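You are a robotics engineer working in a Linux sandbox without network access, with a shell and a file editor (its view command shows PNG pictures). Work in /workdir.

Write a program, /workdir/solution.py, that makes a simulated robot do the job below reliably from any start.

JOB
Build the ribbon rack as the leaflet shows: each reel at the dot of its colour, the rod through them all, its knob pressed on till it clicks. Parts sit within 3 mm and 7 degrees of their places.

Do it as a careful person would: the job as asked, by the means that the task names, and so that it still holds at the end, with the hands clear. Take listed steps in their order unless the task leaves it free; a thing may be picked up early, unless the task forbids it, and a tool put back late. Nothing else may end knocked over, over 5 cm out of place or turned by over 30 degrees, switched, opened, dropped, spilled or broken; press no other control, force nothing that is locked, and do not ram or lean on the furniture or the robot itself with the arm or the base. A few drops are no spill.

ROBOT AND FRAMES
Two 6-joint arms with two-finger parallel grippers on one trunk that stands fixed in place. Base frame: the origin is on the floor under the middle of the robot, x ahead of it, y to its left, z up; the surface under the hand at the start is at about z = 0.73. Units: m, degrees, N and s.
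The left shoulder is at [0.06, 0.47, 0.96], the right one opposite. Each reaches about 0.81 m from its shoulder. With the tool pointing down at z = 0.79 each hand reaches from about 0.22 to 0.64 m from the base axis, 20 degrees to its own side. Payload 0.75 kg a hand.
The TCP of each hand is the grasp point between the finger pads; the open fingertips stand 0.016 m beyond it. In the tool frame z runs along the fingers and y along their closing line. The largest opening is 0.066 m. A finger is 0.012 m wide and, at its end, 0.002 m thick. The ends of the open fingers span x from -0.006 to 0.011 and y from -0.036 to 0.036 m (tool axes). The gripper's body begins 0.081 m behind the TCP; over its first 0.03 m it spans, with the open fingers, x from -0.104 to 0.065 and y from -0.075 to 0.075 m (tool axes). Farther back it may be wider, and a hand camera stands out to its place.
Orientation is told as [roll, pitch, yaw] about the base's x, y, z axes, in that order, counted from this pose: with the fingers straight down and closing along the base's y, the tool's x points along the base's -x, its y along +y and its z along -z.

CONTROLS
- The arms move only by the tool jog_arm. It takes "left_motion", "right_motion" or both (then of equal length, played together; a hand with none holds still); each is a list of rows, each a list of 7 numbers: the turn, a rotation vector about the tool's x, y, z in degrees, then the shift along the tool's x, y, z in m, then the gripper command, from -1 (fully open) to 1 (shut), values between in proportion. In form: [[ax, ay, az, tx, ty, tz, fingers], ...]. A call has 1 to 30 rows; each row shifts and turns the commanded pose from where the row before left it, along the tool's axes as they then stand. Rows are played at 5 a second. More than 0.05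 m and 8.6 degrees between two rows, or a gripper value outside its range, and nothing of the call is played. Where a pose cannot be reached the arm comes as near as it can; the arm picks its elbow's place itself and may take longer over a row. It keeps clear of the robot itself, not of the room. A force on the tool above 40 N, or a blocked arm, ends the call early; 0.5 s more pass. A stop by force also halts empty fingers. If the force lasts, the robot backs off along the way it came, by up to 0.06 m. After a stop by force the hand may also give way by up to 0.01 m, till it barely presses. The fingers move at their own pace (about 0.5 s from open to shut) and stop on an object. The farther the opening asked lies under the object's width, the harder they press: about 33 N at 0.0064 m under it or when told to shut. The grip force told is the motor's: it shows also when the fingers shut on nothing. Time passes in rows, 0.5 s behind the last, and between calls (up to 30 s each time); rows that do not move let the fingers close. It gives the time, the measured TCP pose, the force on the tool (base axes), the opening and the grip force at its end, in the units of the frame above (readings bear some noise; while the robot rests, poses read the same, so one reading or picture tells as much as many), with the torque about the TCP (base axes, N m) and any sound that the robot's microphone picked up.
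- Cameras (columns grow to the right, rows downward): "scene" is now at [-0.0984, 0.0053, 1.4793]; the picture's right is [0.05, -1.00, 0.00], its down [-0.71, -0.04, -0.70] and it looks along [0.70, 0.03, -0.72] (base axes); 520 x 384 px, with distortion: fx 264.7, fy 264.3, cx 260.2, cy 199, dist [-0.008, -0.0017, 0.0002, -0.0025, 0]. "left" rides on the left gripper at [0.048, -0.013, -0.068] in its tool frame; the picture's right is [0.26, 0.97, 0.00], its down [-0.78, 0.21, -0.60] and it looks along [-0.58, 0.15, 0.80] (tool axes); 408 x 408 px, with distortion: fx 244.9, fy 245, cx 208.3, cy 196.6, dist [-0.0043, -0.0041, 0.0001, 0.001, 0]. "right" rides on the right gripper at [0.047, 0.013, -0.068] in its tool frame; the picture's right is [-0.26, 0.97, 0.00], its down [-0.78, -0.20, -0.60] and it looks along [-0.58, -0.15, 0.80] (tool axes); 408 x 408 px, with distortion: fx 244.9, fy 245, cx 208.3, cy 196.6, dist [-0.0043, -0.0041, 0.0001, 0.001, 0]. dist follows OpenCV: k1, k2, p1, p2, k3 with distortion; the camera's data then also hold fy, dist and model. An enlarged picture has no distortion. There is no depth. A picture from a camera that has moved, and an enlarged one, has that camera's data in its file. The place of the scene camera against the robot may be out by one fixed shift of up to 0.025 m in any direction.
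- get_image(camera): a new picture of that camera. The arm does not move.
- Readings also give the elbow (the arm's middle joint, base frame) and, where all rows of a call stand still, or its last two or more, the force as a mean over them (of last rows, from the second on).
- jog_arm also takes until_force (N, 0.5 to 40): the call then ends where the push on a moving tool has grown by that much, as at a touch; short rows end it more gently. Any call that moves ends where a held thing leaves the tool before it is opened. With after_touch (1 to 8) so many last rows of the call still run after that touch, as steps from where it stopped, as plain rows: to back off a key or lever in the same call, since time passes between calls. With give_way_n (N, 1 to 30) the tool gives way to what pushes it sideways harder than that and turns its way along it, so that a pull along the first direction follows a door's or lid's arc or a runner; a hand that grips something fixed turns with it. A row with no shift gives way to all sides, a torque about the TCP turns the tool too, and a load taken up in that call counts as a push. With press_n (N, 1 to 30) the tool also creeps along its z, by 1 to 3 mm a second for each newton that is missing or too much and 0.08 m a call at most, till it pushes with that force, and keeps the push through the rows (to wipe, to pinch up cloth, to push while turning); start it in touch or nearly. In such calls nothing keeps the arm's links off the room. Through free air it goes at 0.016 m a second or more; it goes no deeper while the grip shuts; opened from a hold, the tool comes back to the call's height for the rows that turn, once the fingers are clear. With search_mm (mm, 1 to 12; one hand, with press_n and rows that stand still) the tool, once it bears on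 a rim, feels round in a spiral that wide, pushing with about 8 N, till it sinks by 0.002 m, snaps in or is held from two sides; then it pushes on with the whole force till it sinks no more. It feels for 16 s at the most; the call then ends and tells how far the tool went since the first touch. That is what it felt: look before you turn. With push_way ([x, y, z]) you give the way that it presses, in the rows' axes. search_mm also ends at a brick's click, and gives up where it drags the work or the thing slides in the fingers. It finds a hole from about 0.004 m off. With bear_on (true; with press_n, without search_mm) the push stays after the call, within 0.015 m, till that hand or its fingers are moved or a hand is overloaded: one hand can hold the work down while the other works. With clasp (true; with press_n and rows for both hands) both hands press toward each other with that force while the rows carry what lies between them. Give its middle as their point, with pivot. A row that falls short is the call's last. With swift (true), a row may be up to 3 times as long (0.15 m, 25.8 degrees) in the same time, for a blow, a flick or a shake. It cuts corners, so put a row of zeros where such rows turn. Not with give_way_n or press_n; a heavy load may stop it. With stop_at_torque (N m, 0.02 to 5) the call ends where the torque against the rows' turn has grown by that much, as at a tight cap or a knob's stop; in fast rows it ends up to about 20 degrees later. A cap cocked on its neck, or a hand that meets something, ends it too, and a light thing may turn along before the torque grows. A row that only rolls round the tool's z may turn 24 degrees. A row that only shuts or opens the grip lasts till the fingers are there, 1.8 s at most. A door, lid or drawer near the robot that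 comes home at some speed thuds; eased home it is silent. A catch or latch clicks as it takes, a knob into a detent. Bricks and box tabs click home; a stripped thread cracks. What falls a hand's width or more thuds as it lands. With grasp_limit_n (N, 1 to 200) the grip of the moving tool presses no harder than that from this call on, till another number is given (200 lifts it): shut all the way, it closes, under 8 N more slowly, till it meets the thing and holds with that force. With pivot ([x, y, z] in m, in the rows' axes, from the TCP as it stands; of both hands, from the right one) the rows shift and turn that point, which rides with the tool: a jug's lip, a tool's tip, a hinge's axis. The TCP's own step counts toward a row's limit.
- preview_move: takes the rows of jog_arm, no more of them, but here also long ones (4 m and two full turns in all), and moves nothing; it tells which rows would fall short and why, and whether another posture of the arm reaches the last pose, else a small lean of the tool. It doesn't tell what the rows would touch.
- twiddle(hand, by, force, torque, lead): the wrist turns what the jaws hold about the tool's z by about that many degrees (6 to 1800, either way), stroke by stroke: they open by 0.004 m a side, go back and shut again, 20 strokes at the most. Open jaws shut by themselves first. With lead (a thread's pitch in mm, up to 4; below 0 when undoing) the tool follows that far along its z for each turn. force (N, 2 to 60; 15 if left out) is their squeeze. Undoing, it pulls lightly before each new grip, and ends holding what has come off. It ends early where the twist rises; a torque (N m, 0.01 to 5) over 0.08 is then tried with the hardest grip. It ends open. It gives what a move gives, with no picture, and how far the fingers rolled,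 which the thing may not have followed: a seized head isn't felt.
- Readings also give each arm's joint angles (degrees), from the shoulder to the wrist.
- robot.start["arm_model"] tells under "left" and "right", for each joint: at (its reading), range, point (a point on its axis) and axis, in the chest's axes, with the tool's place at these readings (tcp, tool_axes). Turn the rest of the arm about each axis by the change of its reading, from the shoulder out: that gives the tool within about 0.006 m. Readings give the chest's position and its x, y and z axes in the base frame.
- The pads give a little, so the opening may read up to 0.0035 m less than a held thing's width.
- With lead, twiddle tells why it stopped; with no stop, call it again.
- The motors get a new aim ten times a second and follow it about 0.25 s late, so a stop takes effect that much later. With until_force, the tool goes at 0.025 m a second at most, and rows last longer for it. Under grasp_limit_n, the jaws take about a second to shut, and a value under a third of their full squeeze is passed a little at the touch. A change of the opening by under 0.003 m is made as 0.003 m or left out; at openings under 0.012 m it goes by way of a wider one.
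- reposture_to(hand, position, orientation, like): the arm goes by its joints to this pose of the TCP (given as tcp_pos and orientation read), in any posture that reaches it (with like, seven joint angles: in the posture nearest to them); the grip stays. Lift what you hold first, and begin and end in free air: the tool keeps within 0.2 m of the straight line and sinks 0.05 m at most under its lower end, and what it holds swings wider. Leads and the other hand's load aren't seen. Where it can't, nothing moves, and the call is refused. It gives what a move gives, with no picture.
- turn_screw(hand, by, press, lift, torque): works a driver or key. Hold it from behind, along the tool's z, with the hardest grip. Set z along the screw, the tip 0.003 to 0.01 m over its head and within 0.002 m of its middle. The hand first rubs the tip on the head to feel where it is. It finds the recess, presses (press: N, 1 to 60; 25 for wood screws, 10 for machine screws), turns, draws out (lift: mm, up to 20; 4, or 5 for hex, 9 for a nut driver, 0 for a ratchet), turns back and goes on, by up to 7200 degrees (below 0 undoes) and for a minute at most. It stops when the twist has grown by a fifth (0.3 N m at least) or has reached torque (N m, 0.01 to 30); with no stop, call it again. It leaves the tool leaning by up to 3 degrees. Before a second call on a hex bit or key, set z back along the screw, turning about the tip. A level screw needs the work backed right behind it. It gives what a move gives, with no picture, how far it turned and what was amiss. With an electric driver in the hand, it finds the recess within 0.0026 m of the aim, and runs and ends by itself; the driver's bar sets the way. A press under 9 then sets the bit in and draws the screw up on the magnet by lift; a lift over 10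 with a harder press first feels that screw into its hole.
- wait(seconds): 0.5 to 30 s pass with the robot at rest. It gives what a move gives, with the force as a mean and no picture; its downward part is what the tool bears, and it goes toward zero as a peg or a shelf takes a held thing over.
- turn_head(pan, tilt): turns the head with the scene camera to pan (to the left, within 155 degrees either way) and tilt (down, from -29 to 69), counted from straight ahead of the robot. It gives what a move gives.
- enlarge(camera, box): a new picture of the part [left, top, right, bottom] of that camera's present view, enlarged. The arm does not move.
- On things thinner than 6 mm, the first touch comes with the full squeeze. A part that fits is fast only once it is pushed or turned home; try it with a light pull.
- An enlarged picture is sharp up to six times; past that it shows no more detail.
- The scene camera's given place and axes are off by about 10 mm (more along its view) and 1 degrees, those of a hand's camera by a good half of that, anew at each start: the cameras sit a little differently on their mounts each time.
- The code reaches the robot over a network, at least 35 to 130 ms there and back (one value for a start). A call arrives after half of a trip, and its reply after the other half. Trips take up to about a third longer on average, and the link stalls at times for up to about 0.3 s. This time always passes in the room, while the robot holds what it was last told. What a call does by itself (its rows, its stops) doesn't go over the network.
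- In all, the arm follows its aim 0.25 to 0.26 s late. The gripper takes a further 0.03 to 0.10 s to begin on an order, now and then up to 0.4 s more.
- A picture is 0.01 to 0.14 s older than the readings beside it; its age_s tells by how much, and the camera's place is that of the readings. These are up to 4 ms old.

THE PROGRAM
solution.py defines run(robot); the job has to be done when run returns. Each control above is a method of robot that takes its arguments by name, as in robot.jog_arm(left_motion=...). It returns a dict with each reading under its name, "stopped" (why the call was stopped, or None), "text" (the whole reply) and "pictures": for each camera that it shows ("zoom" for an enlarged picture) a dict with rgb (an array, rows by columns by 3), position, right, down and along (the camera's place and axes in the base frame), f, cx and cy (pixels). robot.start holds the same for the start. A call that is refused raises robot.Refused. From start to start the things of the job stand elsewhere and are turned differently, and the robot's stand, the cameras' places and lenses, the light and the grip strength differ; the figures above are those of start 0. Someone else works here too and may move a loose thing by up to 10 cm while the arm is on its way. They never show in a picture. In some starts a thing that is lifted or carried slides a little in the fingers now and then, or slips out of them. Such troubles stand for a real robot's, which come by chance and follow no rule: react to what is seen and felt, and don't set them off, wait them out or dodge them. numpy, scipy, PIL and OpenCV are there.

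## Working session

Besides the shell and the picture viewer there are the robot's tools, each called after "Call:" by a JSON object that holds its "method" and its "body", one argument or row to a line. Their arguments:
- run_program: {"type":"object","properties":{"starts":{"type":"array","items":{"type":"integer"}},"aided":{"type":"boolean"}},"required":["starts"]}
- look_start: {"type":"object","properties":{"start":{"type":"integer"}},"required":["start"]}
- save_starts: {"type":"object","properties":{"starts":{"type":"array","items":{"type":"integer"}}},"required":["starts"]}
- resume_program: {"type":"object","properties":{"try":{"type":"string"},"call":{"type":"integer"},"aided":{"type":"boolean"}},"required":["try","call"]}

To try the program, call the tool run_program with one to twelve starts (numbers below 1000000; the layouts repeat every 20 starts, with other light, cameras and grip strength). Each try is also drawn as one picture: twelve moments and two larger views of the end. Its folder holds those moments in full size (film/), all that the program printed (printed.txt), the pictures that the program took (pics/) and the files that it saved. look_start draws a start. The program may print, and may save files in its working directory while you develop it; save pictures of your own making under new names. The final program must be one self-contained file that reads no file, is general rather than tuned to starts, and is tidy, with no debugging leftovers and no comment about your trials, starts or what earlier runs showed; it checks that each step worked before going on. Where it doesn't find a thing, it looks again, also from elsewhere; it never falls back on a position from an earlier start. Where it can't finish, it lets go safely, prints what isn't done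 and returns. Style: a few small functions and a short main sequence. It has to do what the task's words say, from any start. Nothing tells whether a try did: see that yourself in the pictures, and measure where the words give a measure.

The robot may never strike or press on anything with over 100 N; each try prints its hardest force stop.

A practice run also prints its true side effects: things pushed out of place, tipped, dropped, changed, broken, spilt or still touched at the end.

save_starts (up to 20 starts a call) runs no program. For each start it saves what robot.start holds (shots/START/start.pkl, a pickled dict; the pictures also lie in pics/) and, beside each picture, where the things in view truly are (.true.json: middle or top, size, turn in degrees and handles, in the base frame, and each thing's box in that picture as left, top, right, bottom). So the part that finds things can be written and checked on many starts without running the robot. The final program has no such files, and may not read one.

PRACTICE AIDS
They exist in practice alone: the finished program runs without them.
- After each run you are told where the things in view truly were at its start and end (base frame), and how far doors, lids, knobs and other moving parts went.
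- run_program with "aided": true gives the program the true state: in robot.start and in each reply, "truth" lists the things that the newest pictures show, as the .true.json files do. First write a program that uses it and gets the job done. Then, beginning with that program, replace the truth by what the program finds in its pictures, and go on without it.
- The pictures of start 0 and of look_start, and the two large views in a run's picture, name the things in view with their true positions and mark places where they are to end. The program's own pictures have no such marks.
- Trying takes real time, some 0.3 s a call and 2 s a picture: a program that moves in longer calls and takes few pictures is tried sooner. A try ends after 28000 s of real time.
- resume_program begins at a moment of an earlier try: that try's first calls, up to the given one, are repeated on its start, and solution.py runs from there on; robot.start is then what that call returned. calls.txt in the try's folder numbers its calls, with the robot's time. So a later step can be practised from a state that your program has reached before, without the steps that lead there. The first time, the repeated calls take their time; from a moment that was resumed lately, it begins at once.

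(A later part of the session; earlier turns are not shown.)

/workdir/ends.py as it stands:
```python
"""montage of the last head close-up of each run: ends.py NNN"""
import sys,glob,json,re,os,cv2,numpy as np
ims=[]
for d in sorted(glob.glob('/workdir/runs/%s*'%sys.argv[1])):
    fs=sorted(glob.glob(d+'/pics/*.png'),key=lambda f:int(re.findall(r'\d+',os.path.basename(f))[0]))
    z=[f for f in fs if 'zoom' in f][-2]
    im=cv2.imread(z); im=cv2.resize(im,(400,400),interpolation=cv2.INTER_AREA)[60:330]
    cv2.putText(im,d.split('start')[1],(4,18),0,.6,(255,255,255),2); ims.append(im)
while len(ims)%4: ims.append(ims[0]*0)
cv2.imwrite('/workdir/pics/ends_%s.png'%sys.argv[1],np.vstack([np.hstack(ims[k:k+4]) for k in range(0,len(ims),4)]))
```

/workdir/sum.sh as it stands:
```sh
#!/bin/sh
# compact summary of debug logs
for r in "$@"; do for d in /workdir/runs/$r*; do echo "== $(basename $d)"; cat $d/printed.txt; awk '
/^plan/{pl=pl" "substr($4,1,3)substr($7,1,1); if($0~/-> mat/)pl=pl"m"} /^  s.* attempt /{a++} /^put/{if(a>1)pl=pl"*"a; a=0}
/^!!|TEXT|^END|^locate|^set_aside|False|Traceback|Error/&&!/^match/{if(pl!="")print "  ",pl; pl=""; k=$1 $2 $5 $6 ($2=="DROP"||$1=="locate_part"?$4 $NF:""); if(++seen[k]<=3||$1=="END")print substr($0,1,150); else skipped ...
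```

Call:
{"method": "run_program", "body": {
  "starts": [44,45,46,47,50,54,56,57,58,62,79,121]
}}

```text
start 44: the program ran to its end; ended at 1325 s after 975 calls; force stops 0; side effects: none; picture: runs/046_start44/film.png
truly, at the start (base frame, m): ribbon rack base middle [0.443, 0.024, 0.759], turned -99.0 degrees; rack end middle [0.31, -0.247, 0.766], turned -90.0 degrees; rack end middle [0.309, -0.337, 0.766], turned -90.0 degrees; rack divider middle [0.475, -0.198, 0.766], turned -90.0 degrees; rack divider middle [0.475, -0.246, 0.766], turned -90.0 degrees; rack divider middle [0.475, -0.294, 0.766], turned -90.0 degrees; rack divider middle [0.474, -0.342, 0.766], turned -90.0 degrees; rack divider middle [0.474, -0.39, 0.766], turned -90.0 degrees; ribbon reel middle [0.342, 0.308, 0.767], turned 0.0 degrees; ribbon reel middle [0.467, 0.232, 0.767], turned 0.0 degrees; ribbon reel middle [0.343, 0.383, 0.767], turned 0.0 degrees; ribbon reel middle [0.468, 0.382, 0.767], turned 0.0 degrees; ribbon reel middle [0.342, 0.233, 0.767], turned 0.0 degrees; ribbon reel middle [0.467, 0.307, 0.767], turned 0.0 degrees; reel rod middle [0.33, 0.002, 0.755], turned 180.0 degrees; guide rail middle [0.283, 0.003, 0.75], turned -90.0 degrees
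truly, at the end (base frame, m): ribbon rack base middle [0.434, 0.014, 0.759], turned -93.0 degrees; rack end middle [0.439, 0.116, 0.786], turned 88.0 degrees; rack end middle [0.429, -0.088, 0.786], turned 88.0 degrees; rack divider middle [0.437, 0.081, 0.786], turned -93.0 degrees; rack divider middle [0.435, 0.047, 0.786], turned -93.0 degrees; rack divider middle [0.433, 0.013, 0.786], turned -93.0 degrees; rack divider middle [0.432, -0.02, 0.786], turned -93.0 degrees; rack divider middle [0.43, -0.054, 0.786], turned -93.0 degrees; ribbon reel middle [0.438, 0.1, 0.799], turned 178.0 degrees; ribbon reel middle [0.436, 0.066, 0.799], turned -3.0 degrees; ribbon reel middle [0.435, 0.032, 0.799], turned 177.0 degrees; ribbon reel middle [0.434, -0.003, 0.799], turned -3.0 degrees; ribbon reel middle [0.432, -0.038, 0.799], turned 177.0 degrees; ribbon reel middle [0.429, -0.07, 0.799], turned -3.0 degrees; reel rod middle [0.434, 0.012, 0.798], turned 177.0 degrees; guide rail middle [0.485, 0.012, 0.787], turned -93.0 degrees

start 45: the program ran to its end; ended at 1162 s after 898 calls; force stops 0; side effects: none; picture: runs/046_start45/film.png
truly, at the start (base frame, m): ribbon rack base middle [0.524, 0.048, 0.759], turned -94.0 degrees; rack end middle [0.361, -0.269, 0.766], turned -88.0 degrees; rack end middle [0.364, -0.359, 0.766], turned -88.0 degrees; rack divider middle [0.524, -0.213, 0.766], turned -88.0 degrees; rack divider middle [0.525, -0.261, 0.766], turned -88.0 degrees; rack divider middle [0.527, -0.309, 0.766], turned -88.0 degrees; rack divider middle [0.529, -0.357, 0.766], turned -88.0 degrees; rack divider middle [0.531, -0.405, 0.766], turned -88.0 degrees; ribbon reel middle [0.37, 0.287, 0.767], turned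 2.0 degrees; ribbon reel middle [0.497, 0.217, 0.767], turned 2.0 degrees; ribbon reel middle [0.367, 0.362, 0.767], turned 2.0 degrees; ribbon reel middle [0.492, 0.367, 0.767], turned 2.0 degrees; ribbon reel middle [0.372, 0.212, 0.767], turned 2.0 degrees; ribbon reel middle [0.495, 0.292, 0.767], turned 2.0 degrees; reel rod middle [0.371, -0.019, 0.755], turned -178.0 degrees; guide rail middle [0.324, -0.02, 0.75], turned -88.0 degrees
truly, at the end (base frame, m): ribbon rack base middle [0.487, 0.005, 0.759], turned -89.0 degrees; rack end middle [0.486, 0.107, 0.786], turned -89.0 degrees; rack end middle [0.487, -0.097, 0.786], turned -89.0 degrees; rack divider middle [0.486, 0.073, 0.786], turned -89.0 degrees; rack divider middle [0.486, 0.039, 0.786], turned -89.0 degrees; rack divider middle [0.487, 0.005, 0.786], turned -89.0 degrees; rack divider middle [0.487, -0.029, 0.786], turned -89.0 degrees; rack divider middle [0.488, -0.063, 0.786], turned -89.0 degrees; ribbon reel middle [0.487, 0.088, 0.799], turned -179.0 degrees; ribbon reel middle [0.487, 0.058, 0.799], turned 1.0 degrees; ribbon reel middle [0.487, 0.023, 0.799], turned -179.0 degrees; ribbon reel middle [0.488, -0.011, 0.799], turned 1.0 degrees; ribbon reel middle [0.488, -0.045, 0.799], turned 1.0 degrees; ribbon reel middle [0.488, -0.08, 0.799], turned 0.0 degrees; reel rod middle [0.487, 0.004, 0.798], turned -179.0 degrees; guide rail middle [0.537, 0.006, 0.787], turned -90.0 degrees

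start 46: the program ran to its end; ended at 1252 s after 965 calls; force stops 0; side effects: none; picture: runs/046_start46/film.png
truly, at the start (base frame, m): ribbon rack base middle [0.488, -0.016, 0.759], turned -87.0 degrees; rack end middle [0.351, -0.306, 0.766], turned -91.0 degrees; rack end middle [0.349, -0.396, 0.766], turned -91.0 degrees; rack divider middle [0.517, -0.259, 0.766], turned -91.0 degrees; rack divider middle [0.516, -0.307, 0.766], turned -91.0 degrees; rack divider middle [0.515, -0.355, 0.766], turned -91.0 degrees; rack divider middle [0.514, -0.403, 0.766], turned -91.0 degrees; rack divider middle [0.513, -0.451, 0.766], turned -91.0 degrees; ribbon reel middle [0.39, 0.249, 0.767], turned -1.0 degrees; ribbon reel middle [0.513, 0.172, 0.767], turned -1.0 degrees; ribbon reel middle [0.391, 0.324, 0.767], turned -1.0 degrees; ribbon reel middle [0.516, 0.322, 0.767], turned -1.0 degrees; ribbon reel middle [0.388, 0.174, 0.767], turned -1.0 degrees; ribbon reel middle [0.515, 0.247, 0.767], turned -1.0 degrees; reel rod middle [0.374, -0.057, 0.755], turned 179.0 degrees; guide rail middle [0.327, -0.055, 0.75], turned -91.0 degrees
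truly, at the end (base frame, m): ribbon rack base middle [0.475, -0.069, 0.759], turned -91.0 degrees; rack end middle [0.477, 0.033, 0.786], turned 89.0 degrees; rack end middle [0.473, -0.171, 0.786], turned -91.0 degrees; rack divider middle [0.476, -0.001, 0.786], turned -91.0 degrees; rack divider middle [0.475, -0.035, 0.786], turned -91.0 degrees; rack divider middle [0.475, -0.069, 0.786], turned -91.0 degrees; rack divider middle [0.474, -0.103, 0.786], turned -91.0 degrees; rack divider middle [0.473, -0.137, 0.786], turned -91.0 degrees; ribbon reel middle [0.476, 0.015, 0.799], turned -1.0 degrees; ribbon reel middle [0.475, -0.018, 0.799], turned -1.0 degrees; ribbon reel middle [0.476, -0.052, 0.799], turned -1.0 degrees; ribbon reel middle [0.475, -0.088, 0.799], turned -1.0 degrees; ribbon reel middle [0.475, -0.119, 0.799], turned -1.0 degrees; ribbon reel middle [0.473, -0.153, 0.799], turned -2.0 degrees; reel rod middle [0.475, -0.07, 0.798], turned 179.0 degrees; guide rail middle [0.524, -0.07, 0.787], turned -91.0 degrees

start 47: the program ran to its end; ended at 1088 s after 889 calls; force stops 0; side effects: none; picture: runs/046_start47/film.png
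truly, at the start (base frame, m): ribbon rack base middle [0.479, -0.061, 0.759], turned -90.0 degrees; rack end middle [0.353, -0.31, 0.766], turned -90.0 degrees; rack end middle [0.353, -0.4, 0.766], turned -90.0 degrees; rack divider middle [0.518, -0.261, 0.766], turned -90.0 degrees; rack divider middle [0.518, -0.309, 0.766], turned -90.0 degrees; rack divider middle [0.518, -0.357, 0.766], turned -90.0 degrees; rack divider middle [0.518, -0.405, 0.766], turned -90.0 degrees; rack divider middle [0.518, -0.453, 0.766], turned -90.0 degrees; ribbon reel middle [0.384, 0.245, 0.767], turned 0.0 degrees; ribbon reel middle [0.508, 0.169, 0.767], turned 0.0 degrees; ribbon reel middle [0.384, 0.32, 0.767], turned 0.0 degrees; ribbon reel middle [0.509, 0.319, 0.767], turned 0.0 degrees; ribbon reel middle [0.383, 0.17, 0.767], turned 0.0 degrees; ribbon reel middle [0.509, 0.244, 0.767], turned 0.0 degrees; reel rod middle [0.373, -0.061, 0.755], turned 180.0 degrees; guide rail middle [0.326, -0.06, 0.75], turned -90.0 degrees
truly, at the end (base frame, m): ribbon rack base middle [0.478, -0.061, 0.759], turned -90.0 degrees; rack end middle [0.478, 0.041, 0.786], turned -90.0 degrees; rack end middle [0.479, -0.163, 0.786], turned -90.0 degrees; rack divider middle [0.478, 0.007, 0.786], turned -90.0 degrees; rack divider middle [0.479, -0.027, 0.786], turned -90.0 degrees; rack divider middle [0.479, -0.061, 0.786], turned -90.0 degrees; rack divider middle [0.479, -0.095, 0.786], turned -90.0 degrees; rack divider middle [0.479, -0.129, 0.786], turned -90.0 degrees; ribbon reel middle [0.477, 0.024, 0.799], turned 0.0 degrees; ribbon reel middle [0.477, -0.01, 0.799], turned 0.0 degrees; ribbon reel middle [0.478, -0.045, 0.799], turned 0.0 degrees; ribbon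 reel middle [0.479, -0.08, 0.799], turned 0.0 degrees; ribbon reel middle [0.478, -0.113, 0.799], turned -3.0 degrees; ribbon reel middle [0.478, -0.145, 0.799], turned 0.0 degrees; reel rod middle [0.479, -0.062, 0.798], turned -180.0 degrees; guide rail middle [0.529, -0.06, 0.787], turned -90.0 degrees

start 50: the program ran to its end; ended at 1115 s after 843 calls; force stops 0; side effects: none; picture: runs/046_start50/film.png
truly, at the start (base frame, m): ribbon rack base middle [0.479, -0.012, 0.759], turned -89.0 degrees; rack end middle [0.358, -0.264, 0.766], turned -89.0 degrees; rack end middle [0.359, -0.354, 0.766], turned -89.0 degrees; rack divider middle [0.522, -0.212, 0.766], turned -89.0 degrees; rack divider middle [0.523, -0.26, 0.766], turned -89.0 degrees; rack divider middle [0.523, -0.308, 0.766], turned -89.0 degrees; rack divider middle [0.524, -0.356, 0.766], turned -89.0 degrees; rack divider middle [0.525, -0.404, 0.766], turned -89.0 degrees; ribbon reel middle [0.378, 0.291, 0.767], turned 1.0 degrees; ribbon reel middle [0.504, 0.218, 0.767], turned 1.0 degrees; ribbon reel middle [0.377, 0.366, 0.767], turned 1.0 degrees; ribbon reel middle [0.502, 0.368, 0.767], turned 1.0 degrees; ribbon reel middle [0.379, 0.216, 0.767], turned 1.0 degrees; ribbon reel middle [0.503, 0.293, 0.767], turned 1.0 degrees; reel rod middle [0.373, -0.015, 0.755], turned -179.0 degrees; guide rail middle [0.326, -0.015, 0.75], turned -89.0 degrees
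truly, at the end (base frame, m): ribbon rack base middle [0.48, 0.004, 0.759], turned -89.0 degrees; rack end middle [0.477, 0.106, 0.786], turned 91.0 degrees; rack end middle [0.482, -0.098, 0.786], turned 91.0 degrees; rack divider middle [0.479, 0.072, 0.786], turned -89.0 degrees; rack divider middle [0.479, 0.038, 0.786], turned -89.0 degrees; rack divider middle [0.48, 0.004, 0.786], turned -89.0 degrees; rack divider middle [0.481, -0.03, 0.786], turned -89.0 degrees; rack divider middle [0.481, -0.064, 0.786], turned -89.0 degrees; ribbon reel middle [0.479, 0.089, 0.799], turned -179.0 degrees; ribbon reel middle [0.479, 0.054, 0.799], turned 1.0 degrees; ribbon reel middle [0.48, 0.021, 0.799], turned -179.0 degrees; ribbon reel middle [0.481, -0.013, 0.799], turned 1.0 degrees; ribbon reel middle [0.482, -0.045, 0.799], turned 1.0 degrees; ribbon reel middle [0.481, -0.079, 0.799], turned 1.0 degrees; reel rod middle [0.48, 0.003, 0.798], turned -179.0 degrees; guide rail middle [0.53, 0.004, 0.787], turned -89.0 degrees

start 54: the program ran to its end; ended at 1192 s after 925 calls; force stops 0; side effects: none; picture: runs/046_start54/film.png
truly, at the start (base frame, m): ribbon rack base middle [0.505, 0.018, 0.759], turned -93.0 degrees; rack end middle [0.358, -0.307, 0.766], turned -90.0 degrees; rack end middle [0.359, -0.397, 0.766], turned -90.0 degrees; rack divider middle [0.523, -0.256, 0.766], turned -90.0 degrees; rack divider middle [0.523, -0.304, 0.766], turned -90.0 degrees; rack divider middle [0.523, -0.352, 0.766], turned -90.0 degrees; rack divider middle [0.524, -0.4, 0.766], turned -90.0 degrees; rack divider middle [0.524, -0.448, 0.766], turned -90.0 degrees; ribbon reel middle [0.385, 0.248, 0.767], turned 0.0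 degrees; ribbon reel middle [0.51, 0.174, 0.767], turned 0.0 degrees; ribbon reel middle [0.384, 0.323, 0.767], turned 0.0 degrees; ribbon reel middle [0.509, 0.324, 0.767], turned 0.0 degrees; ribbon reel middle [0.385, 0.173, 0.767], turned 0.0 degrees; ribbon reel middle [0.51, 0.249, 0.767], turned 0.0 degrees; reel rod middle [0.376, -0.058, 0.755], turned -180.0 degrees; guide rail middle [0.329, -0.057, 0.75], turned -90.0 degrees
truly, at the end (base frame, m): ribbon rack base middle [0.478, -0.041, 0.759], turned -90.0 degrees; rack end middle [0.478, 0.061, 0.786], turned 90.0 degrees; rack end middle [0.478, -0.142, 0.786], turned -90.0 degrees; rack divider middle [0.477, 0.027, 0.786], turned -90.0 degrees; rack divider middle [0.477, -0.007, 0.786], turned -90.0 degrees; rack divider middle [0.477, -0.041, 0.786], turned -90.0 degrees; rack divider middle [0.478, -0.074, 0.786], turned -90.0 degrees; rack divider middle [0.478, -0.109, 0.786], turned -90.0 degrees; ribbon reel middle [0.478, 0.045, 0.799], turned -180.0 degrees; ribbon reel middle [0.478, 0.011, 0.799], turned 0.0 degrees; ribbon reel middle [0.477, -0.023, 0.799], turned 0.0 degrees; ribbon reel middle [0.477, -0.057, 0.799], turned 0.0 degrees; ribbon reel middle [0.478, -0.091, 0.799], turned 0.0 degrees; ribbon reel middle [0.477, -0.124, 0.799], turned 0.0 degrees; reel rod middle [0.478, -0.042, 0.798], turned 180.0 degrees; guide rail middle [0.528, -0.04, 0.787], turned -90.0 degrees

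start 56: the program ran to its end; ended at 1206 s after 968 calls; force stops 0; side effects: none; picture: runs/046_start56/film.png
truly, at the start (base frame, m): ribbon rack base middle [0.478, -0.038, 0.759], turned -89.0 degrees; rack end middle [0.358, -0.29, 0.766], turned -89.0 degrees; rack end middle [0.36, -0.38, 0.766], turned -89.0 degrees; rack divider middle [0.522, -0.237, 0.766], turned -89.0 degrees; rack divider middle [0.523, -0.285, 0.766], turned -89.0 degrees; rack divider middle [0.524, -0.333, 0.766], turned -89.0 degrees; rack divider middle [0.525, -0.381, 0.766], turned -89.0 degrees; rack divider middle [0.526, -0.429, 0.766], turned -89.0 degrees; ribbon reel middle [0.376, 0.265, 0.767], turned 1.0 degrees; ribbon reel middle [0.503, 0.193, 0.767], turned 1.0 degrees; ribbon reel middle [0.375, 0.34, 0.767], turned 1.0 degrees; ribbon reel middle [0.5, 0.343, 0.767], turned 1.0 degrees; ribbon reel middle [0.378, 0.19, 0.767], turned 1.0 degrees; ribbon reel middle [0.501, 0.268, 0.767], turned 1.0 degrees; reel rod middle [0.372, -0.041, 0.755], turned -179.0 degrees; guide rail middle [0.325, -0.041, 0.75], turned -89.0 degrees
truly, at the end (base frame, m): ribbon rack base middle [0.478, -0.038, 0.759], turned -89.0 degrees; rack end middle [0.476, 0.064, 0.786], turned 91.0 degrees; rack end middle [0.481, -0.14, 0.786], turned -89.0 degrees; rack divider middle [0.476, 0.03, 0.786], turned -89.0 degrees; rack divider middle [0.477, -0.004, 0.786], turned -89.0 degrees; rack divider middle [0.478, -0.038, 0.786], turned -88.0 degrees; rack divider middle [0.479, -0.072, 0.786], turned -89.0 degrees; rack divider middle [0.48, -0.106, 0.786], turned -89.0 degrees; ribbon reel middle [0.476, 0.047, 0.799], turned -179.0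 degrees; ribbon reel middle [0.477, 0.013, 0.799], turned 1.0 degrees; ribbon reel middle [0.478, -0.021, 0.799], turned 1.0 degrees; ribbon reel middle [0.478, -0.054, 0.799], turned 1.0 degrees; ribbon reel middle [0.479, -0.088, 0.799], turned 2.0 degrees; ribbon reel middle [0.479, -0.123, 0.799], turned -1.0 degrees; reel rod middle [0.478, -0.039, 0.798], turned -179.0 degrees; guide rail middle [0.528, -0.036, 0.787], turned -89.0 degrees

start 57: the program ran to its end; ended at 1207 s after 906 calls; force stops 0; side effects: none; picture: runs/046_start57/film.png
truly, at the start (base frame, m): ribbon rack base middle [0.487, 0.054, 0.759], turned -89.0 degrees; rack end middle [0.366, -0.198, 0.766], turned -89.0 degrees; rack end middle [0.367, -0.288, 0.766], turned -89.0 degrees; rack divider middle [0.53, -0.145, 0.766], turned -89.0 degrees; rack divider middle [0.53, -0.193, 0.766], turned -89.0 degrees; rack divider middle [0.531, -0.241, 0.766], turned -89.0 degrees; rack divider middle [0.532, -0.289, 0.766], turned -89.0 degrees; rack divider middle [0.533, -0.337, 0.766], turned -89.0 degrees; ribbon reel middle [0.387, 0.358, 0.767], turned 1.0 degrees; ribbon reel middle [0.513, 0.284, 0.767], turned 1.0 degrees; ribbon reel middle [0.386, 0.433, 0.767], turned 1.0 degrees; ribbon reel middle [0.511, 0.434, 0.767], turned 1.0 degrees; ribbon reel middle [0.388, 0.283, 0.767], turned 1.0 degrees; ribbon reel middle [0.512, 0.359, 0.767], turned 1.0 degrees; reel rod middle [0.381, 0.051, 0.755], turned -179.0 degrees; guide rail middle [0.334, 0.052, 0.75], turned -89.0 degrees
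truly, at the end (base frame, m): ribbon rack base middle [0.487, 0.054, 0.759], turned -89.0 degrees; rack end middle [0.486, 0.156, 0.786], turned -89.0 degrees; rack end middle [0.489, -0.048, 0.786], turned 90.0 degrees; rack divider middle [0.487, 0.122, 0.786], turned -89.0 degrees; rack divider middle [0.487, 0.088, 0.786], turned -89.0 degrees; rack divider middle [0.488, 0.054, 0.786], turned -89.0 degrees; rack divider middle [0.488, 0.02, 0.786], turned -89.0 degrees; rack divider middle [0.489, -0.014, 0.786], turned -89.0 degrees; ribbon reel middle [0.486, 0.14, 0.799], turned -179.0 degrees; ribbon reel middle [0.487, 0.106, 0.799], turned 1.0 degrees; ribbon reel middle [0.486, 0.07, 0.799], turned -179.0 degrees; ribbon reel middle [0.488, 0.036, 0.799], turned 1.0 degrees; ribbon reel middle [0.488, 0.002, 0.799], turned 1.0 degrees; ribbon reel middle [0.488, -0.031, 0.799], turned 1.0 degrees; reel rod middle [0.488, 0.053, 0.798], turned -179.0 degrees; guide rail middle [0.538, 0.054, 0.787], turned -89.0 degrees

start 58: the program ran to its end; ended at 1163 s after 837 calls; force stops 0; side effects: none; picture: runs/046_start58/film.png
truly, at the start (base frame, m): ribbon rack base middle [0.482, -0.003, 0.759], turned -90.0 degrees; rack end middle [0.357, -0.253, 0.766], turned -90.0 degrees; rack end middle [0.357, -0.343, 0.766], turned -90.0 degrees; rack divider middle [0.522, -0.203, 0.766], turned -90.0 degrees; rack divider middle [0.522, -0.251, 0.766], turned -90.0 degrees; rack divider middle [0.522, -0.299, 0.766], turned -90.0 degrees; rack divider middle [0.522, -0.347, 0.766], turned -90.0 degrees; rack divider middle [0.522, -0.395, 0.766], turned -90.0 degrees; ribbon reel middle [0.387, 0.302, 0.767], turned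 0.0 degrees; ribbon reel middle [0.511, 0.227, 0.767], turned 0.0 degrees; ribbon reel middle [0.387, 0.377, 0.767], turned 0.0 degrees; ribbon reel middle [0.512, 0.377, 0.767], turned 0.0 degrees; ribbon reel middle [0.386, 0.227, 0.767], turned 0.0 degrees; ribbon reel middle [0.512, 0.302, 0.767], turned 0.0 degrees; reel rod middle [0.376, -0.004, 0.755], turned 180.0 degrees; guide rail middle [0.329, -0.003, 0.75], turned -90.0 degrees
truly, at the end (base frame, m): ribbon rack base middle [0.482, -0.004, 0.759], turned -90.0 degrees; rack end middle [0.481, 0.097, 0.786], turned 90.0 degrees; rack end middle [0.482, -0.106, 0.786], turned 90.0 degrees; rack divider middle [0.481, 0.065, 0.786], turned -90.0 degrees; rack divider middle [0.481, 0.031, 0.786], turned -90.0 degrees; rack divider middle [0.481, -0.004, 0.786], turned -90.0 degrees; rack divider middle [0.482, -0.038, 0.786], turned -90.0 degrees; rack divider middle [0.482, -0.072, 0.786], turned -90.0 degrees; ribbon reel middle [0.483, 0.081, 0.799], turned 180.0 degrees; ribbon reel middle [0.482, 0.046, 0.799], turned 0.0 degrees; ribbon reel middle [0.482, 0.014, 0.799], turned 0.0 degrees; ribbon reel middle [0.481, -0.021, 0.799], turned 0.0 degrees; ribbon reel middle [0.481, -0.057, 0.799], turned 0.0 degrees; ribbon reel middle [0.483, -0.088, 0.799], turned 0.0 degrees; reel rod middle [0.481, -0.011, 0.798], turned -180.0 degrees; guide rail middle [0.329, -0.003, 0.75], turned -90.0 degrees
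Stopped: no hand can bring the knob to its place. Not in place: 1 x knob, 2 x rail

start 62: the program ran to its end; ended at 1101 s after 826 calls; force stops 0; side effects: none; picture: runs/046_start62/film.png
truly, at the start (base frame, m): ribbon rack base middle [0.479, -0.001, 0.759], turned -89.0 degrees; rack end middle [0.359, -0.253, 0.766], turned -89.0 degrees; rack end middle [0.361, -0.343, 0.766], turned -89.0 degrees; rack divider middle [0.523, -0.2, 0.766], turned -89.0 degrees; rack divider middle [0.524, -0.248, 0.766], turned -89.0 degrees; rack divider middle [0.525, -0.296, 0.766], turned -89.0 degrees; rack divider middle [0.526, -0.344, 0.766], turned -89.0 degrees; rack divider middle [0.527, -0.392, 0.766], turned -89.0 degrees; ribbon reel middle [0.377, 0.302, 0.767], turned 1.0 degrees; ribbon reel middle [0.504, 0.23, 0.767], turned 1.0 degrees; ribbon reel middle [0.376, 0.377, 0.767], turned 1.0 degrees; ribbon reel middle [0.501, 0.38, 0.767], turned 1.0 degrees; ribbon reel middle [0.379, 0.227, 0.767], turned 1.0 degrees; ribbon reel middle [0.502, 0.305, 0.767], turned 1.0 degrees; reel rod middle [0.373, -0.004, 0.755], turned -179.0 degrees; guide rail middle [0.326, -0.004, 0.75], turned -89.0 degrees
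truly, at the end (base frame, m): ribbon rack base middle [0.479, 0.0, 0.759], turned -89.0 degrees; rack end middle [0.477, 0.102, 0.786], turned -89.0 degrees; rack end middle [0.481, -0.102, 0.786], turned -88.0 degrees; rack divider middle [0.478, 0.067, 0.786], turned -89.0 degrees; rack divider middle [0.478, 0.034, 0.786], turned -89.0 degrees; rack divider middle [0.479, 0.0, 0.786], turned -89.0 degrees; rack divider middle [0.48, -0.034, 0.786], turned -89.0 degrees; rack divider middle [0.481, -0.068, 0.786], turned -89.0 degrees; ribbon reel middle [0.478, 0.085, 0.799], turned -179.0 degrees; ribbon reel middle [0.478, 0.051, 0.799], turned 1.0 degrees; ribbon reel middle [0.479, 0.017, 0.799], turned -179.0 degrees; ribbon reel middle [0.478, -0.017, 0.799], turned 1.0 degrees; ribbon reel middle [0.479, -0.051, 0.799], turned 1.0 degrees; ribbon reel middle [0.482, -0.085, 0.799], turned 1.0 degrees; reel rod middle [0.479, -0.002, 0.798], turned -179.0 degrees; guide rail middle [0.529, 0.0, 0.787], turned -89.0 degrees

start 79: the program ran to its end; ended at 1377 s after 1012 calls; force stops 0; side effects: none; picture: runs/046_start79/film.png
truly, at the start (base frame, m): ribbon rack base middle [0.549, 0.09, 0.759], turned 102.0 degrees; rack end middle [0.409, -0.195, 0.766], turned -89.0 degrees; rack end middle [0.41, -0.285, 0.766], turned -89.0 degrees; rack divider middle [0.573, -0.143, 0.766], turned -89.0 degrees; rack divider middle [0.574, -0.191, 0.766], turned -89.0 degrees; rack divider middle [0.574, -0.239, 0.766], turned -89.0 degrees; rack divider middle [0.575, -0.287, 0.766], turned -89.0 degrees; rack divider middle [0.575, -0.335, 0.766], turned -89.0 degrees; ribbon reel middle [0.431, 0.36, 0.767], turned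 1.0 degrees; ribbon reel middle [0.557, 0.287, 0.767], turned 1.0 degrees; ribbon reel middle [0.43, 0.435, 0.767], turned 1.0 degrees; ribbon reel middle [0.555, 0.437, 0.767], turned 1.0 degrees; ribbon reel middle [0.432, 0.285, 0.767], turned 1.0 degrees; ribbon reel middle [0.556, 0.362, 0.767], turned 1.0 degrees; reel rod middle [0.424, 0.054, 0.755], turned -179.0 degrees; guide rail middle [0.377, 0.054, 0.75], turned -89.0 degrees
truly, at the end (base frame, m): ribbon rack base middle [0.528, 0.073, 0.759], turned 94.0 degrees; rack end middle [0.521, 0.175, 0.786], turned -86.0 degrees; rack end middle [0.535, -0.029, 0.786], turned 94.0 degrees; rack divider middle [0.524, 0.141, 0.786], turned -86.0 degrees; rack divider middle [0.526, 0.107, 0.786], turned -86.0 degrees; rack divider middle [0.529, 0.073, 0.786], turned -86.0 degrees; rack divider middle [0.531, 0.039, 0.786], turned -86.0 degrees; rack divider middle [0.533, 0.006, 0.786], turned -86.0 degrees; ribbon reel middle [0.533, -0.012, 0.799], turned 4.0 degrees; ribbon reel middle [0.531, 0.023, 0.799], turned 4.0 degrees; ribbon reel middle [0.529, 0.057, 0.799], turned 4.0 degrees; ribbon reel middle [0.528, 0.088, 0.799], turned 4.0 degrees; ribbon reel middle [0.524, 0.124, 0.799], turned 4.0 degrees; ribbon reel middle [0.522, 0.156, 0.799], turned 4.0 degrees; reel rod middle [0.529, 0.074, 0.798], turned -176.0 degrees; guide rail middle [0.578, 0.076, 0.787], turned -86.0 degrees

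start 121: the program ran to its end; ended at 1248 s after 979 calls; force stops 0; side effects: none; picture: runs/046_start121/film.png
truly, at the start (base frame, m): ribbon rack base middle [0.501, 0.017, 0.759], turned 76.0 degrees; rack end middle [0.346, -0.265, 0.766], turned -90.0 degrees; rack end middle [0.346, -0.355, 0.766], turned -90.0 degrees; rack divider middle [0.51, -0.214, 0.766], turned -90.0 degrees; rack divider middle [0.511, -0.262, 0.766], turned -90.0 degrees; rack divider middle [0.511, -0.31, 0.766], turned -90.0 degrees; rack divider middle [0.511, -0.358, 0.766], turned -90.0 degrees; rack divider middle [0.511, -0.406, 0.766], turned -90.0 degrees; ribbon reel middle [0.373, 0.29, 0.767], turned 0.0 degrees; ribbon reel middle [0.498, 0.216, 0.767], turned 0.0 degrees; ribbon reel middle [0.373, 0.365, 0.767], turned 0.0 degrees; ribbon reel middle [0.498, 0.366, 0.767], turned 0.0 degrees; ribbon reel middle [0.373, 0.215, 0.767], turned 0.0 degrees; ribbon reel middle [0.498, 0.291, 0.767], turned 0.0 degrees; reel rod middle [0.364, -0.016, 0.755], turned -180.0 degrees; guide rail middle [0.317, -0.015, 0.75], turned -90.0 degrees
truly, at the end (base frame, m): ribbon rack base middle [0.464, -0.011, 0.759], turned 88.0 degrees; rack end middle [0.467, 0.091, 0.786], turned -92.0 degrees; rack end middle [0.461, -0.113, 0.786], turned -92.0 degrees; rack divider middle [0.466, 0.057, 0.786], turned -92.0 degrees; rack divider middle [0.466, 0.023, 0.786], turned -92.0 degrees; rack divider middle [0.464, -0.011, 0.786], turned -92.0 degrees; rack divider middle [0.463, -0.045, 0.786], turned -92.0 degrees; rack divider middle [0.462, -0.079, 0.786], turned -92.0 degrees; ribbon reel middle [0.46, -0.097, 0.799], turned -2.0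 degrees; ribbon reel middle [0.462, -0.062, 0.799], turned -2.0 degrees; ribbon reel middle [0.464, -0.028, 0.799], turned 178.0 degrees; ribbon reel middle [0.464, 0.006, 0.799], turned -2.0 degrees; ribbon reel middle [0.466, 0.04, 0.799], turned -2.0 degrees; ribbon reel middle [0.467, 0.073, 0.799], turned -2.0 degrees; reel rod middle [0.464, -0.009, 0.798], turned 178.0 degrees; guide rail middle [0.514, -0.012, 0.787], turned -92.0 degrees
```

```bash
cd /workdir; ./sum.sh 046 | sed 's/; the commanded pose.*//'; python3 ends.py 046
```

```text
== 046_start121
!! grasp c41 60s Missing base
!! draw_base c41 60s Missing base
    endr endl endr divr divl divr divr divr divr reel reel reel reel reel reel rodrm rodl knolm knolm knor
   TEXT 836 heard: snap
    rair rair*2
END c979 1884s
== 046_start44
    endr endl endr divr divl divr divr divr*4 divr reel reel reel reel reel reel rodr knol
   TEXT 862 heard: snap | stopped in row 5 (left hand): the arm was blocked (hand on something outside)
    rail rail
END c975 1991s
== 046_start45
    endr endl endr divr divl divr divr divr divr reel reel reel reel reel reel rodr knol
   TEXT 764 heard: snap | stopped in row 5 (right hand): the arm was blocked (hand on something outside)
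    rail
   TEXT 783 stopped in row 5 (left hand): the held thing left the tool
!! put c783 1500s Missing rail
locate_part c796 1569s rail mat [-96.0  -1.8   8.7  -0.5  -0.3  -0.3] world middle [317.1  -9.6 747.7]
    rail rail
END c898 1846s
== 046_start46
    endr endr divr*2 divr divr divr divr reel reer reel reer reel reel reel reel rodr knol
   TEXT 857 heard: snap | stopped in row 5 (left hand): the arm was blocked (hand on something outside)
    rair rair
END c965 1952s
== 046_start47
    endr endr divr divr divr divr divr reel reer reel reer reel reel reel reel rodr knol
   TEXT 783 heard: snap | stopped in row 5 (left hand): the arm was blocked (hand on something outside)
    rair rair
END c889 1721s
== 046_start50
    endr endl endr divr divl divr divr divr divr reel reel*2 reel reel reel reel rodr knol
   TEXT 738 heard: snap
    rail rail
END c843 1690s
== 046_start54
    endr endl endr divr divr divr divr divr reel reer reel reel reel reel reel rodr knol
   TEXT 794 heard: snap
    rair rair
   TEXT 864 stopped in row 4 (right hand): the held thing left the tool
!! put c864 1671s Missing rail
locate_part c877 1720s rail mat [-141.1   -4.0   10.6   -0.0   -0.6    0.5] world middle [285.9 -83.3 749.6]
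    rair
END c925 1857s
== 046_start56
    endr endl endr divr divr divr divr divr reel reer reel reel reel*2 reel reel rodr knol
   TEXT 814 stopped in row 5 (right hand): the arm was blocked (hand on something outside)
   TEXT 832 heard: snap | stopped in row 5 (right hand): the arm was blocked (hand on something outside)
    rair rair*2
END c968 1892s
== 046_start57
    endr endl endr divr divl divr divl divr divl divr divr reel reel reel reel reel reel rodr knol
   TEXT 792 heard: snap
    rail rail
END c906 1785s
== 046_start58
Stopped: no hand can bring the knob to its place. Not in place: 1 x knob, 2 x rail
    endr endl endr divr divl divr divr divr divr reel reel reel reel reel reel rodr knol
!! put c798 1505s Missing knob
locate_part c835 1820s knob mat [ 55.8 141.6  11.1  13.2  -0.3 179.3] world middle [498.7 144.6 750.1]
!! plan c835 1826s Stuck no hand can bring the knob to its place
!! plan c835 1834s Stuck no hand can bring the knob to its place
!! plan c835 1840s Stuck no hand can bring the knob to its place
!! work c835 1845s Stuck no hand can bring the knob to its place
END c837 1864s
(1 repeats)
== 046_start62
    endr endl endr divr divl divr divr divr divr reel reel reel reel reel reel rodr knol
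   TEXT 714 heard: snap
    rail rail
END c826 1675s
== 046_start79
    endr endl endr divr divl divr divl divr divl divr divl divr reel reel reel reel reel reel rodlm rodl knolm knor
   TEXT 908 heard: snap
    rail rail
END c1012 1964s
```

View /workdir/pics/ends_046.png

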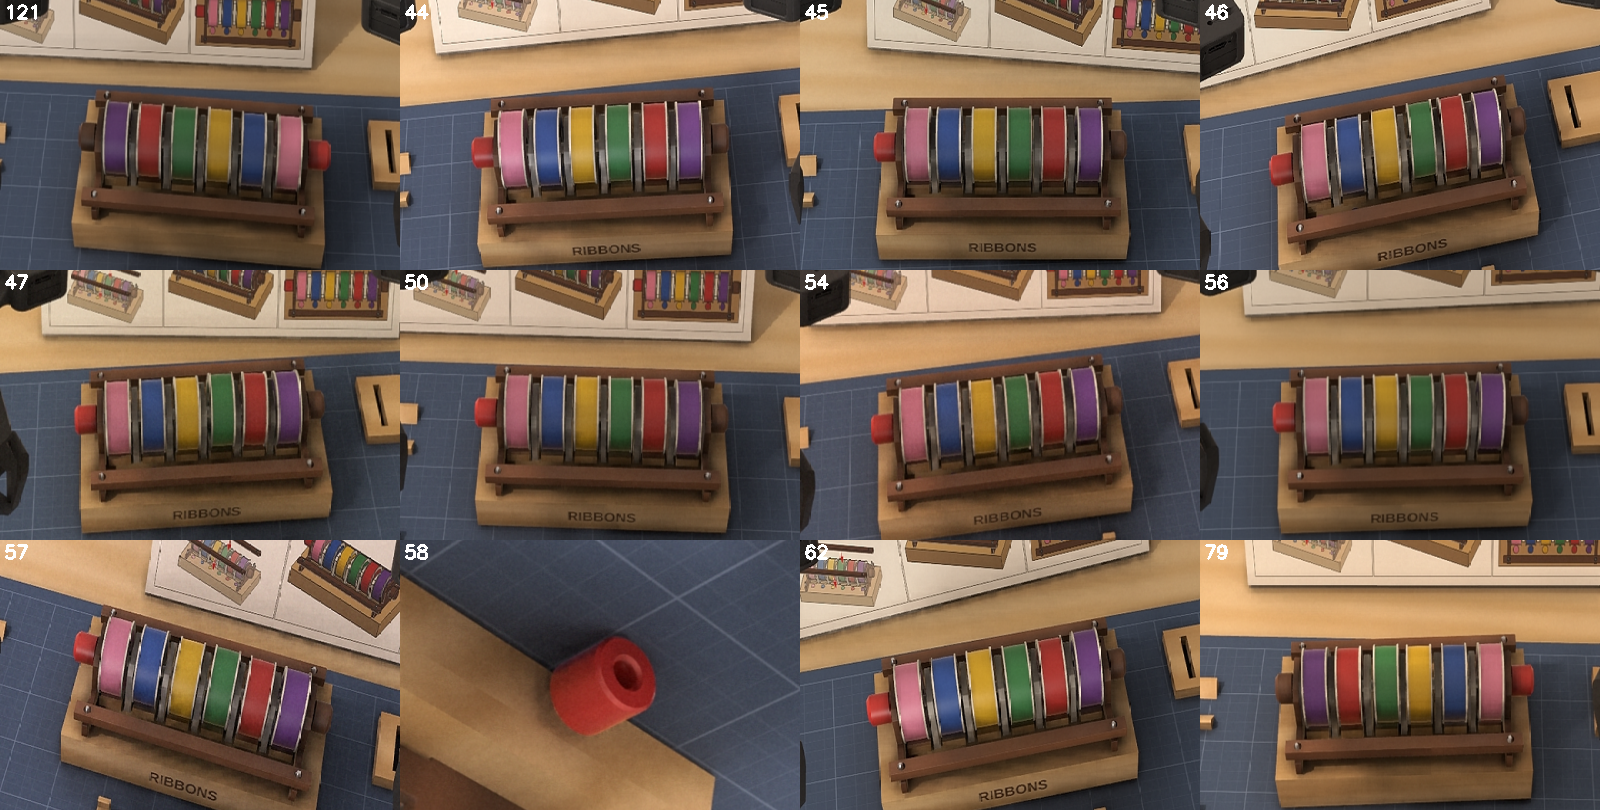

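```bash
cd /workdir; awk '/^plan.*rod/{p=1} p' runs/046_start58/log.txt | tail -42 | sed 's/| hand [^|]*//; s/stopped in row 5//; s/the commanded pose.*//' | cut -c1-170 | head -36; ls runs/046_start58/s1[89]* | tail -22 | xargs -n1 basename | xargs
```

```text
work c713 1257s ok
plan c713 1257s knob cost 4.4 left tilt 40 across 22 at [-0.0  7.2 11.8] -> base [  0.0 116.0  59.0   0.0   0.0   0.0]
  s160 c716 grasp r 0.77 | base 0.3/0.0 (0.97 212)
  s161 c717 grasp l 0.91 | knob 0.5/0.3 (1.00 21) | base 0.3/0.1 (1.00 60)
  s162 c719 grasp l 0.89 | knob 0.3/0.2 (1.00 22) | base 0.4/0.1 (0.97 38)
grasp c727 1278s knob open 20.8 grip err [-0.1  0.0 -1.1 -0.2  0.0  0.1]
  s163 c728 take l 0.83 | knob 0.1/0.1 (0.80 30) | base 0.3/0.0 (1.00 24)
  s164 c734 attempt l 0.85 | grasp 0.1/0.5 (0.73 81) | base 0.7/0.0 (0.97 329) miss [-1.9 41.5 15.7  0.1  0.7 -0.0]
  s165 c736 grasp r 0.73 | rod 1.1/0.4 (0.00 0) | base 0.4/0.1 (1.00 80)
  s166 c738 grasp r 0.79 | rod 0.3/0.2 (0.00 0) | base 0.3/0.1 (0.99 97)
grasp c746 1313s rod open 20.3 grip err [ 0.7  0.6 -0.2 -0.0  0.1 -0.0]
  s167 c750 slip_on_knob l 0.87 | grasp 0.3/0.3 (0.84 63) | base 0.2/0.0 (0.96 365) miss [-0.9 22.8 -3.3  0.0  0.5  0.1]
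  s168 c758 slip_on_knob l 0.80 | grasp 0.3/0.1 (0.88 60) | base 0.1/0.0 (0.95 370) miss [ 2.7 13.2 -3.7  0.4  0.3  0.7]
  s169 c765 attempt l 0.88 | grasp 0.1/0.1 (0.67 64) | base 0.1/0.1 (0.98 341) miss [-0.9 38.5 19.7 -0.4 -0.2 -0.5]
  s170 c767 grasp r 0.75 | rod 0.3/0.3 (0.00 0) | base 0.3/0.0 (0.99 86)
  s171 c769 grasp r 0.82 | rod 0.2/0.1 (0.00 0) | base 0.3/0.1 (1.00 97)
grasp c776 1409s rod open 20.4 grip err [ 0.1 -0.2  0.5 -0.0  0.2  0.0]
  s172 c780 slip_on_knob l 0.87 | grasp 0.1/0.1 (0.82 60) | base 0.2/0.1 (0.97 375) miss [ 1.5 22.9  2.8  0.1 -0.2 -0.1]
  s173 c790 slip_on_knob l 0.87 | grasp 0.2/0.2 (0.90 61) | base 0.1/0.0 (0.98 406) miss [-1.0  2.0 -0.6  0.2 -0.2  0.2]
   both c791 [0.4, 12.6, 2.4] [2.4, -7.9, -1.6] None None
   both c792 [-1.5, 1.7, 1.0] [1.3, 1.3, -1.2] None None
  s174 c798 put l 0.72 | knob 0.6/0.1 (0.00 46) | base 0.1/0.0 (0.91 151)
!! put c798 1505s Missing knob
  s175 c805 locate_part r 0.86 
  s176 c809 locate_part l 0.85 
  s177 c813 locate_part l 0.77 
  s178 confirm 1571s 0.53 (0.77 142) mat [ 55.9 141.9  11.5 169.3  -4.0 -54.4] [498.9 144.9 750.5]
  s179 c816 locate_part r 0.80 
  s180 c820 locate_part l 0.83 
  s181 c824 locate_part l 0.74 
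  s182 confirm 1688s 0.50 (0.81 112) mat [ 55.5 141.4  12.1 168.0  -9.3 -47.3] [498.4 144.4 751.1]
  s183 c827 locate_part r 0.88 
  s184 c831 locate_part l 0.87 
  s185 c835 locate_part l 0.83 
  s186 confirm 1820s 0.72 (0.88 138) mat [ 55.8 141.6  11.1  13.2  -0.3 179.3] [498.7 144.6 750.1]
locate_part c835 1820s knob mat [ 55.8 141.6  11.1  13.2  -0.3 179.3] world middle [498.7 144.6 750.1]
s180_locate_part.jpg s181_locate_part.jpg s182_confirm.jpg s183_locate_part.jpg s184_locate_part.jpg s185_locate_part.jpg s186_confirm.jpg
```

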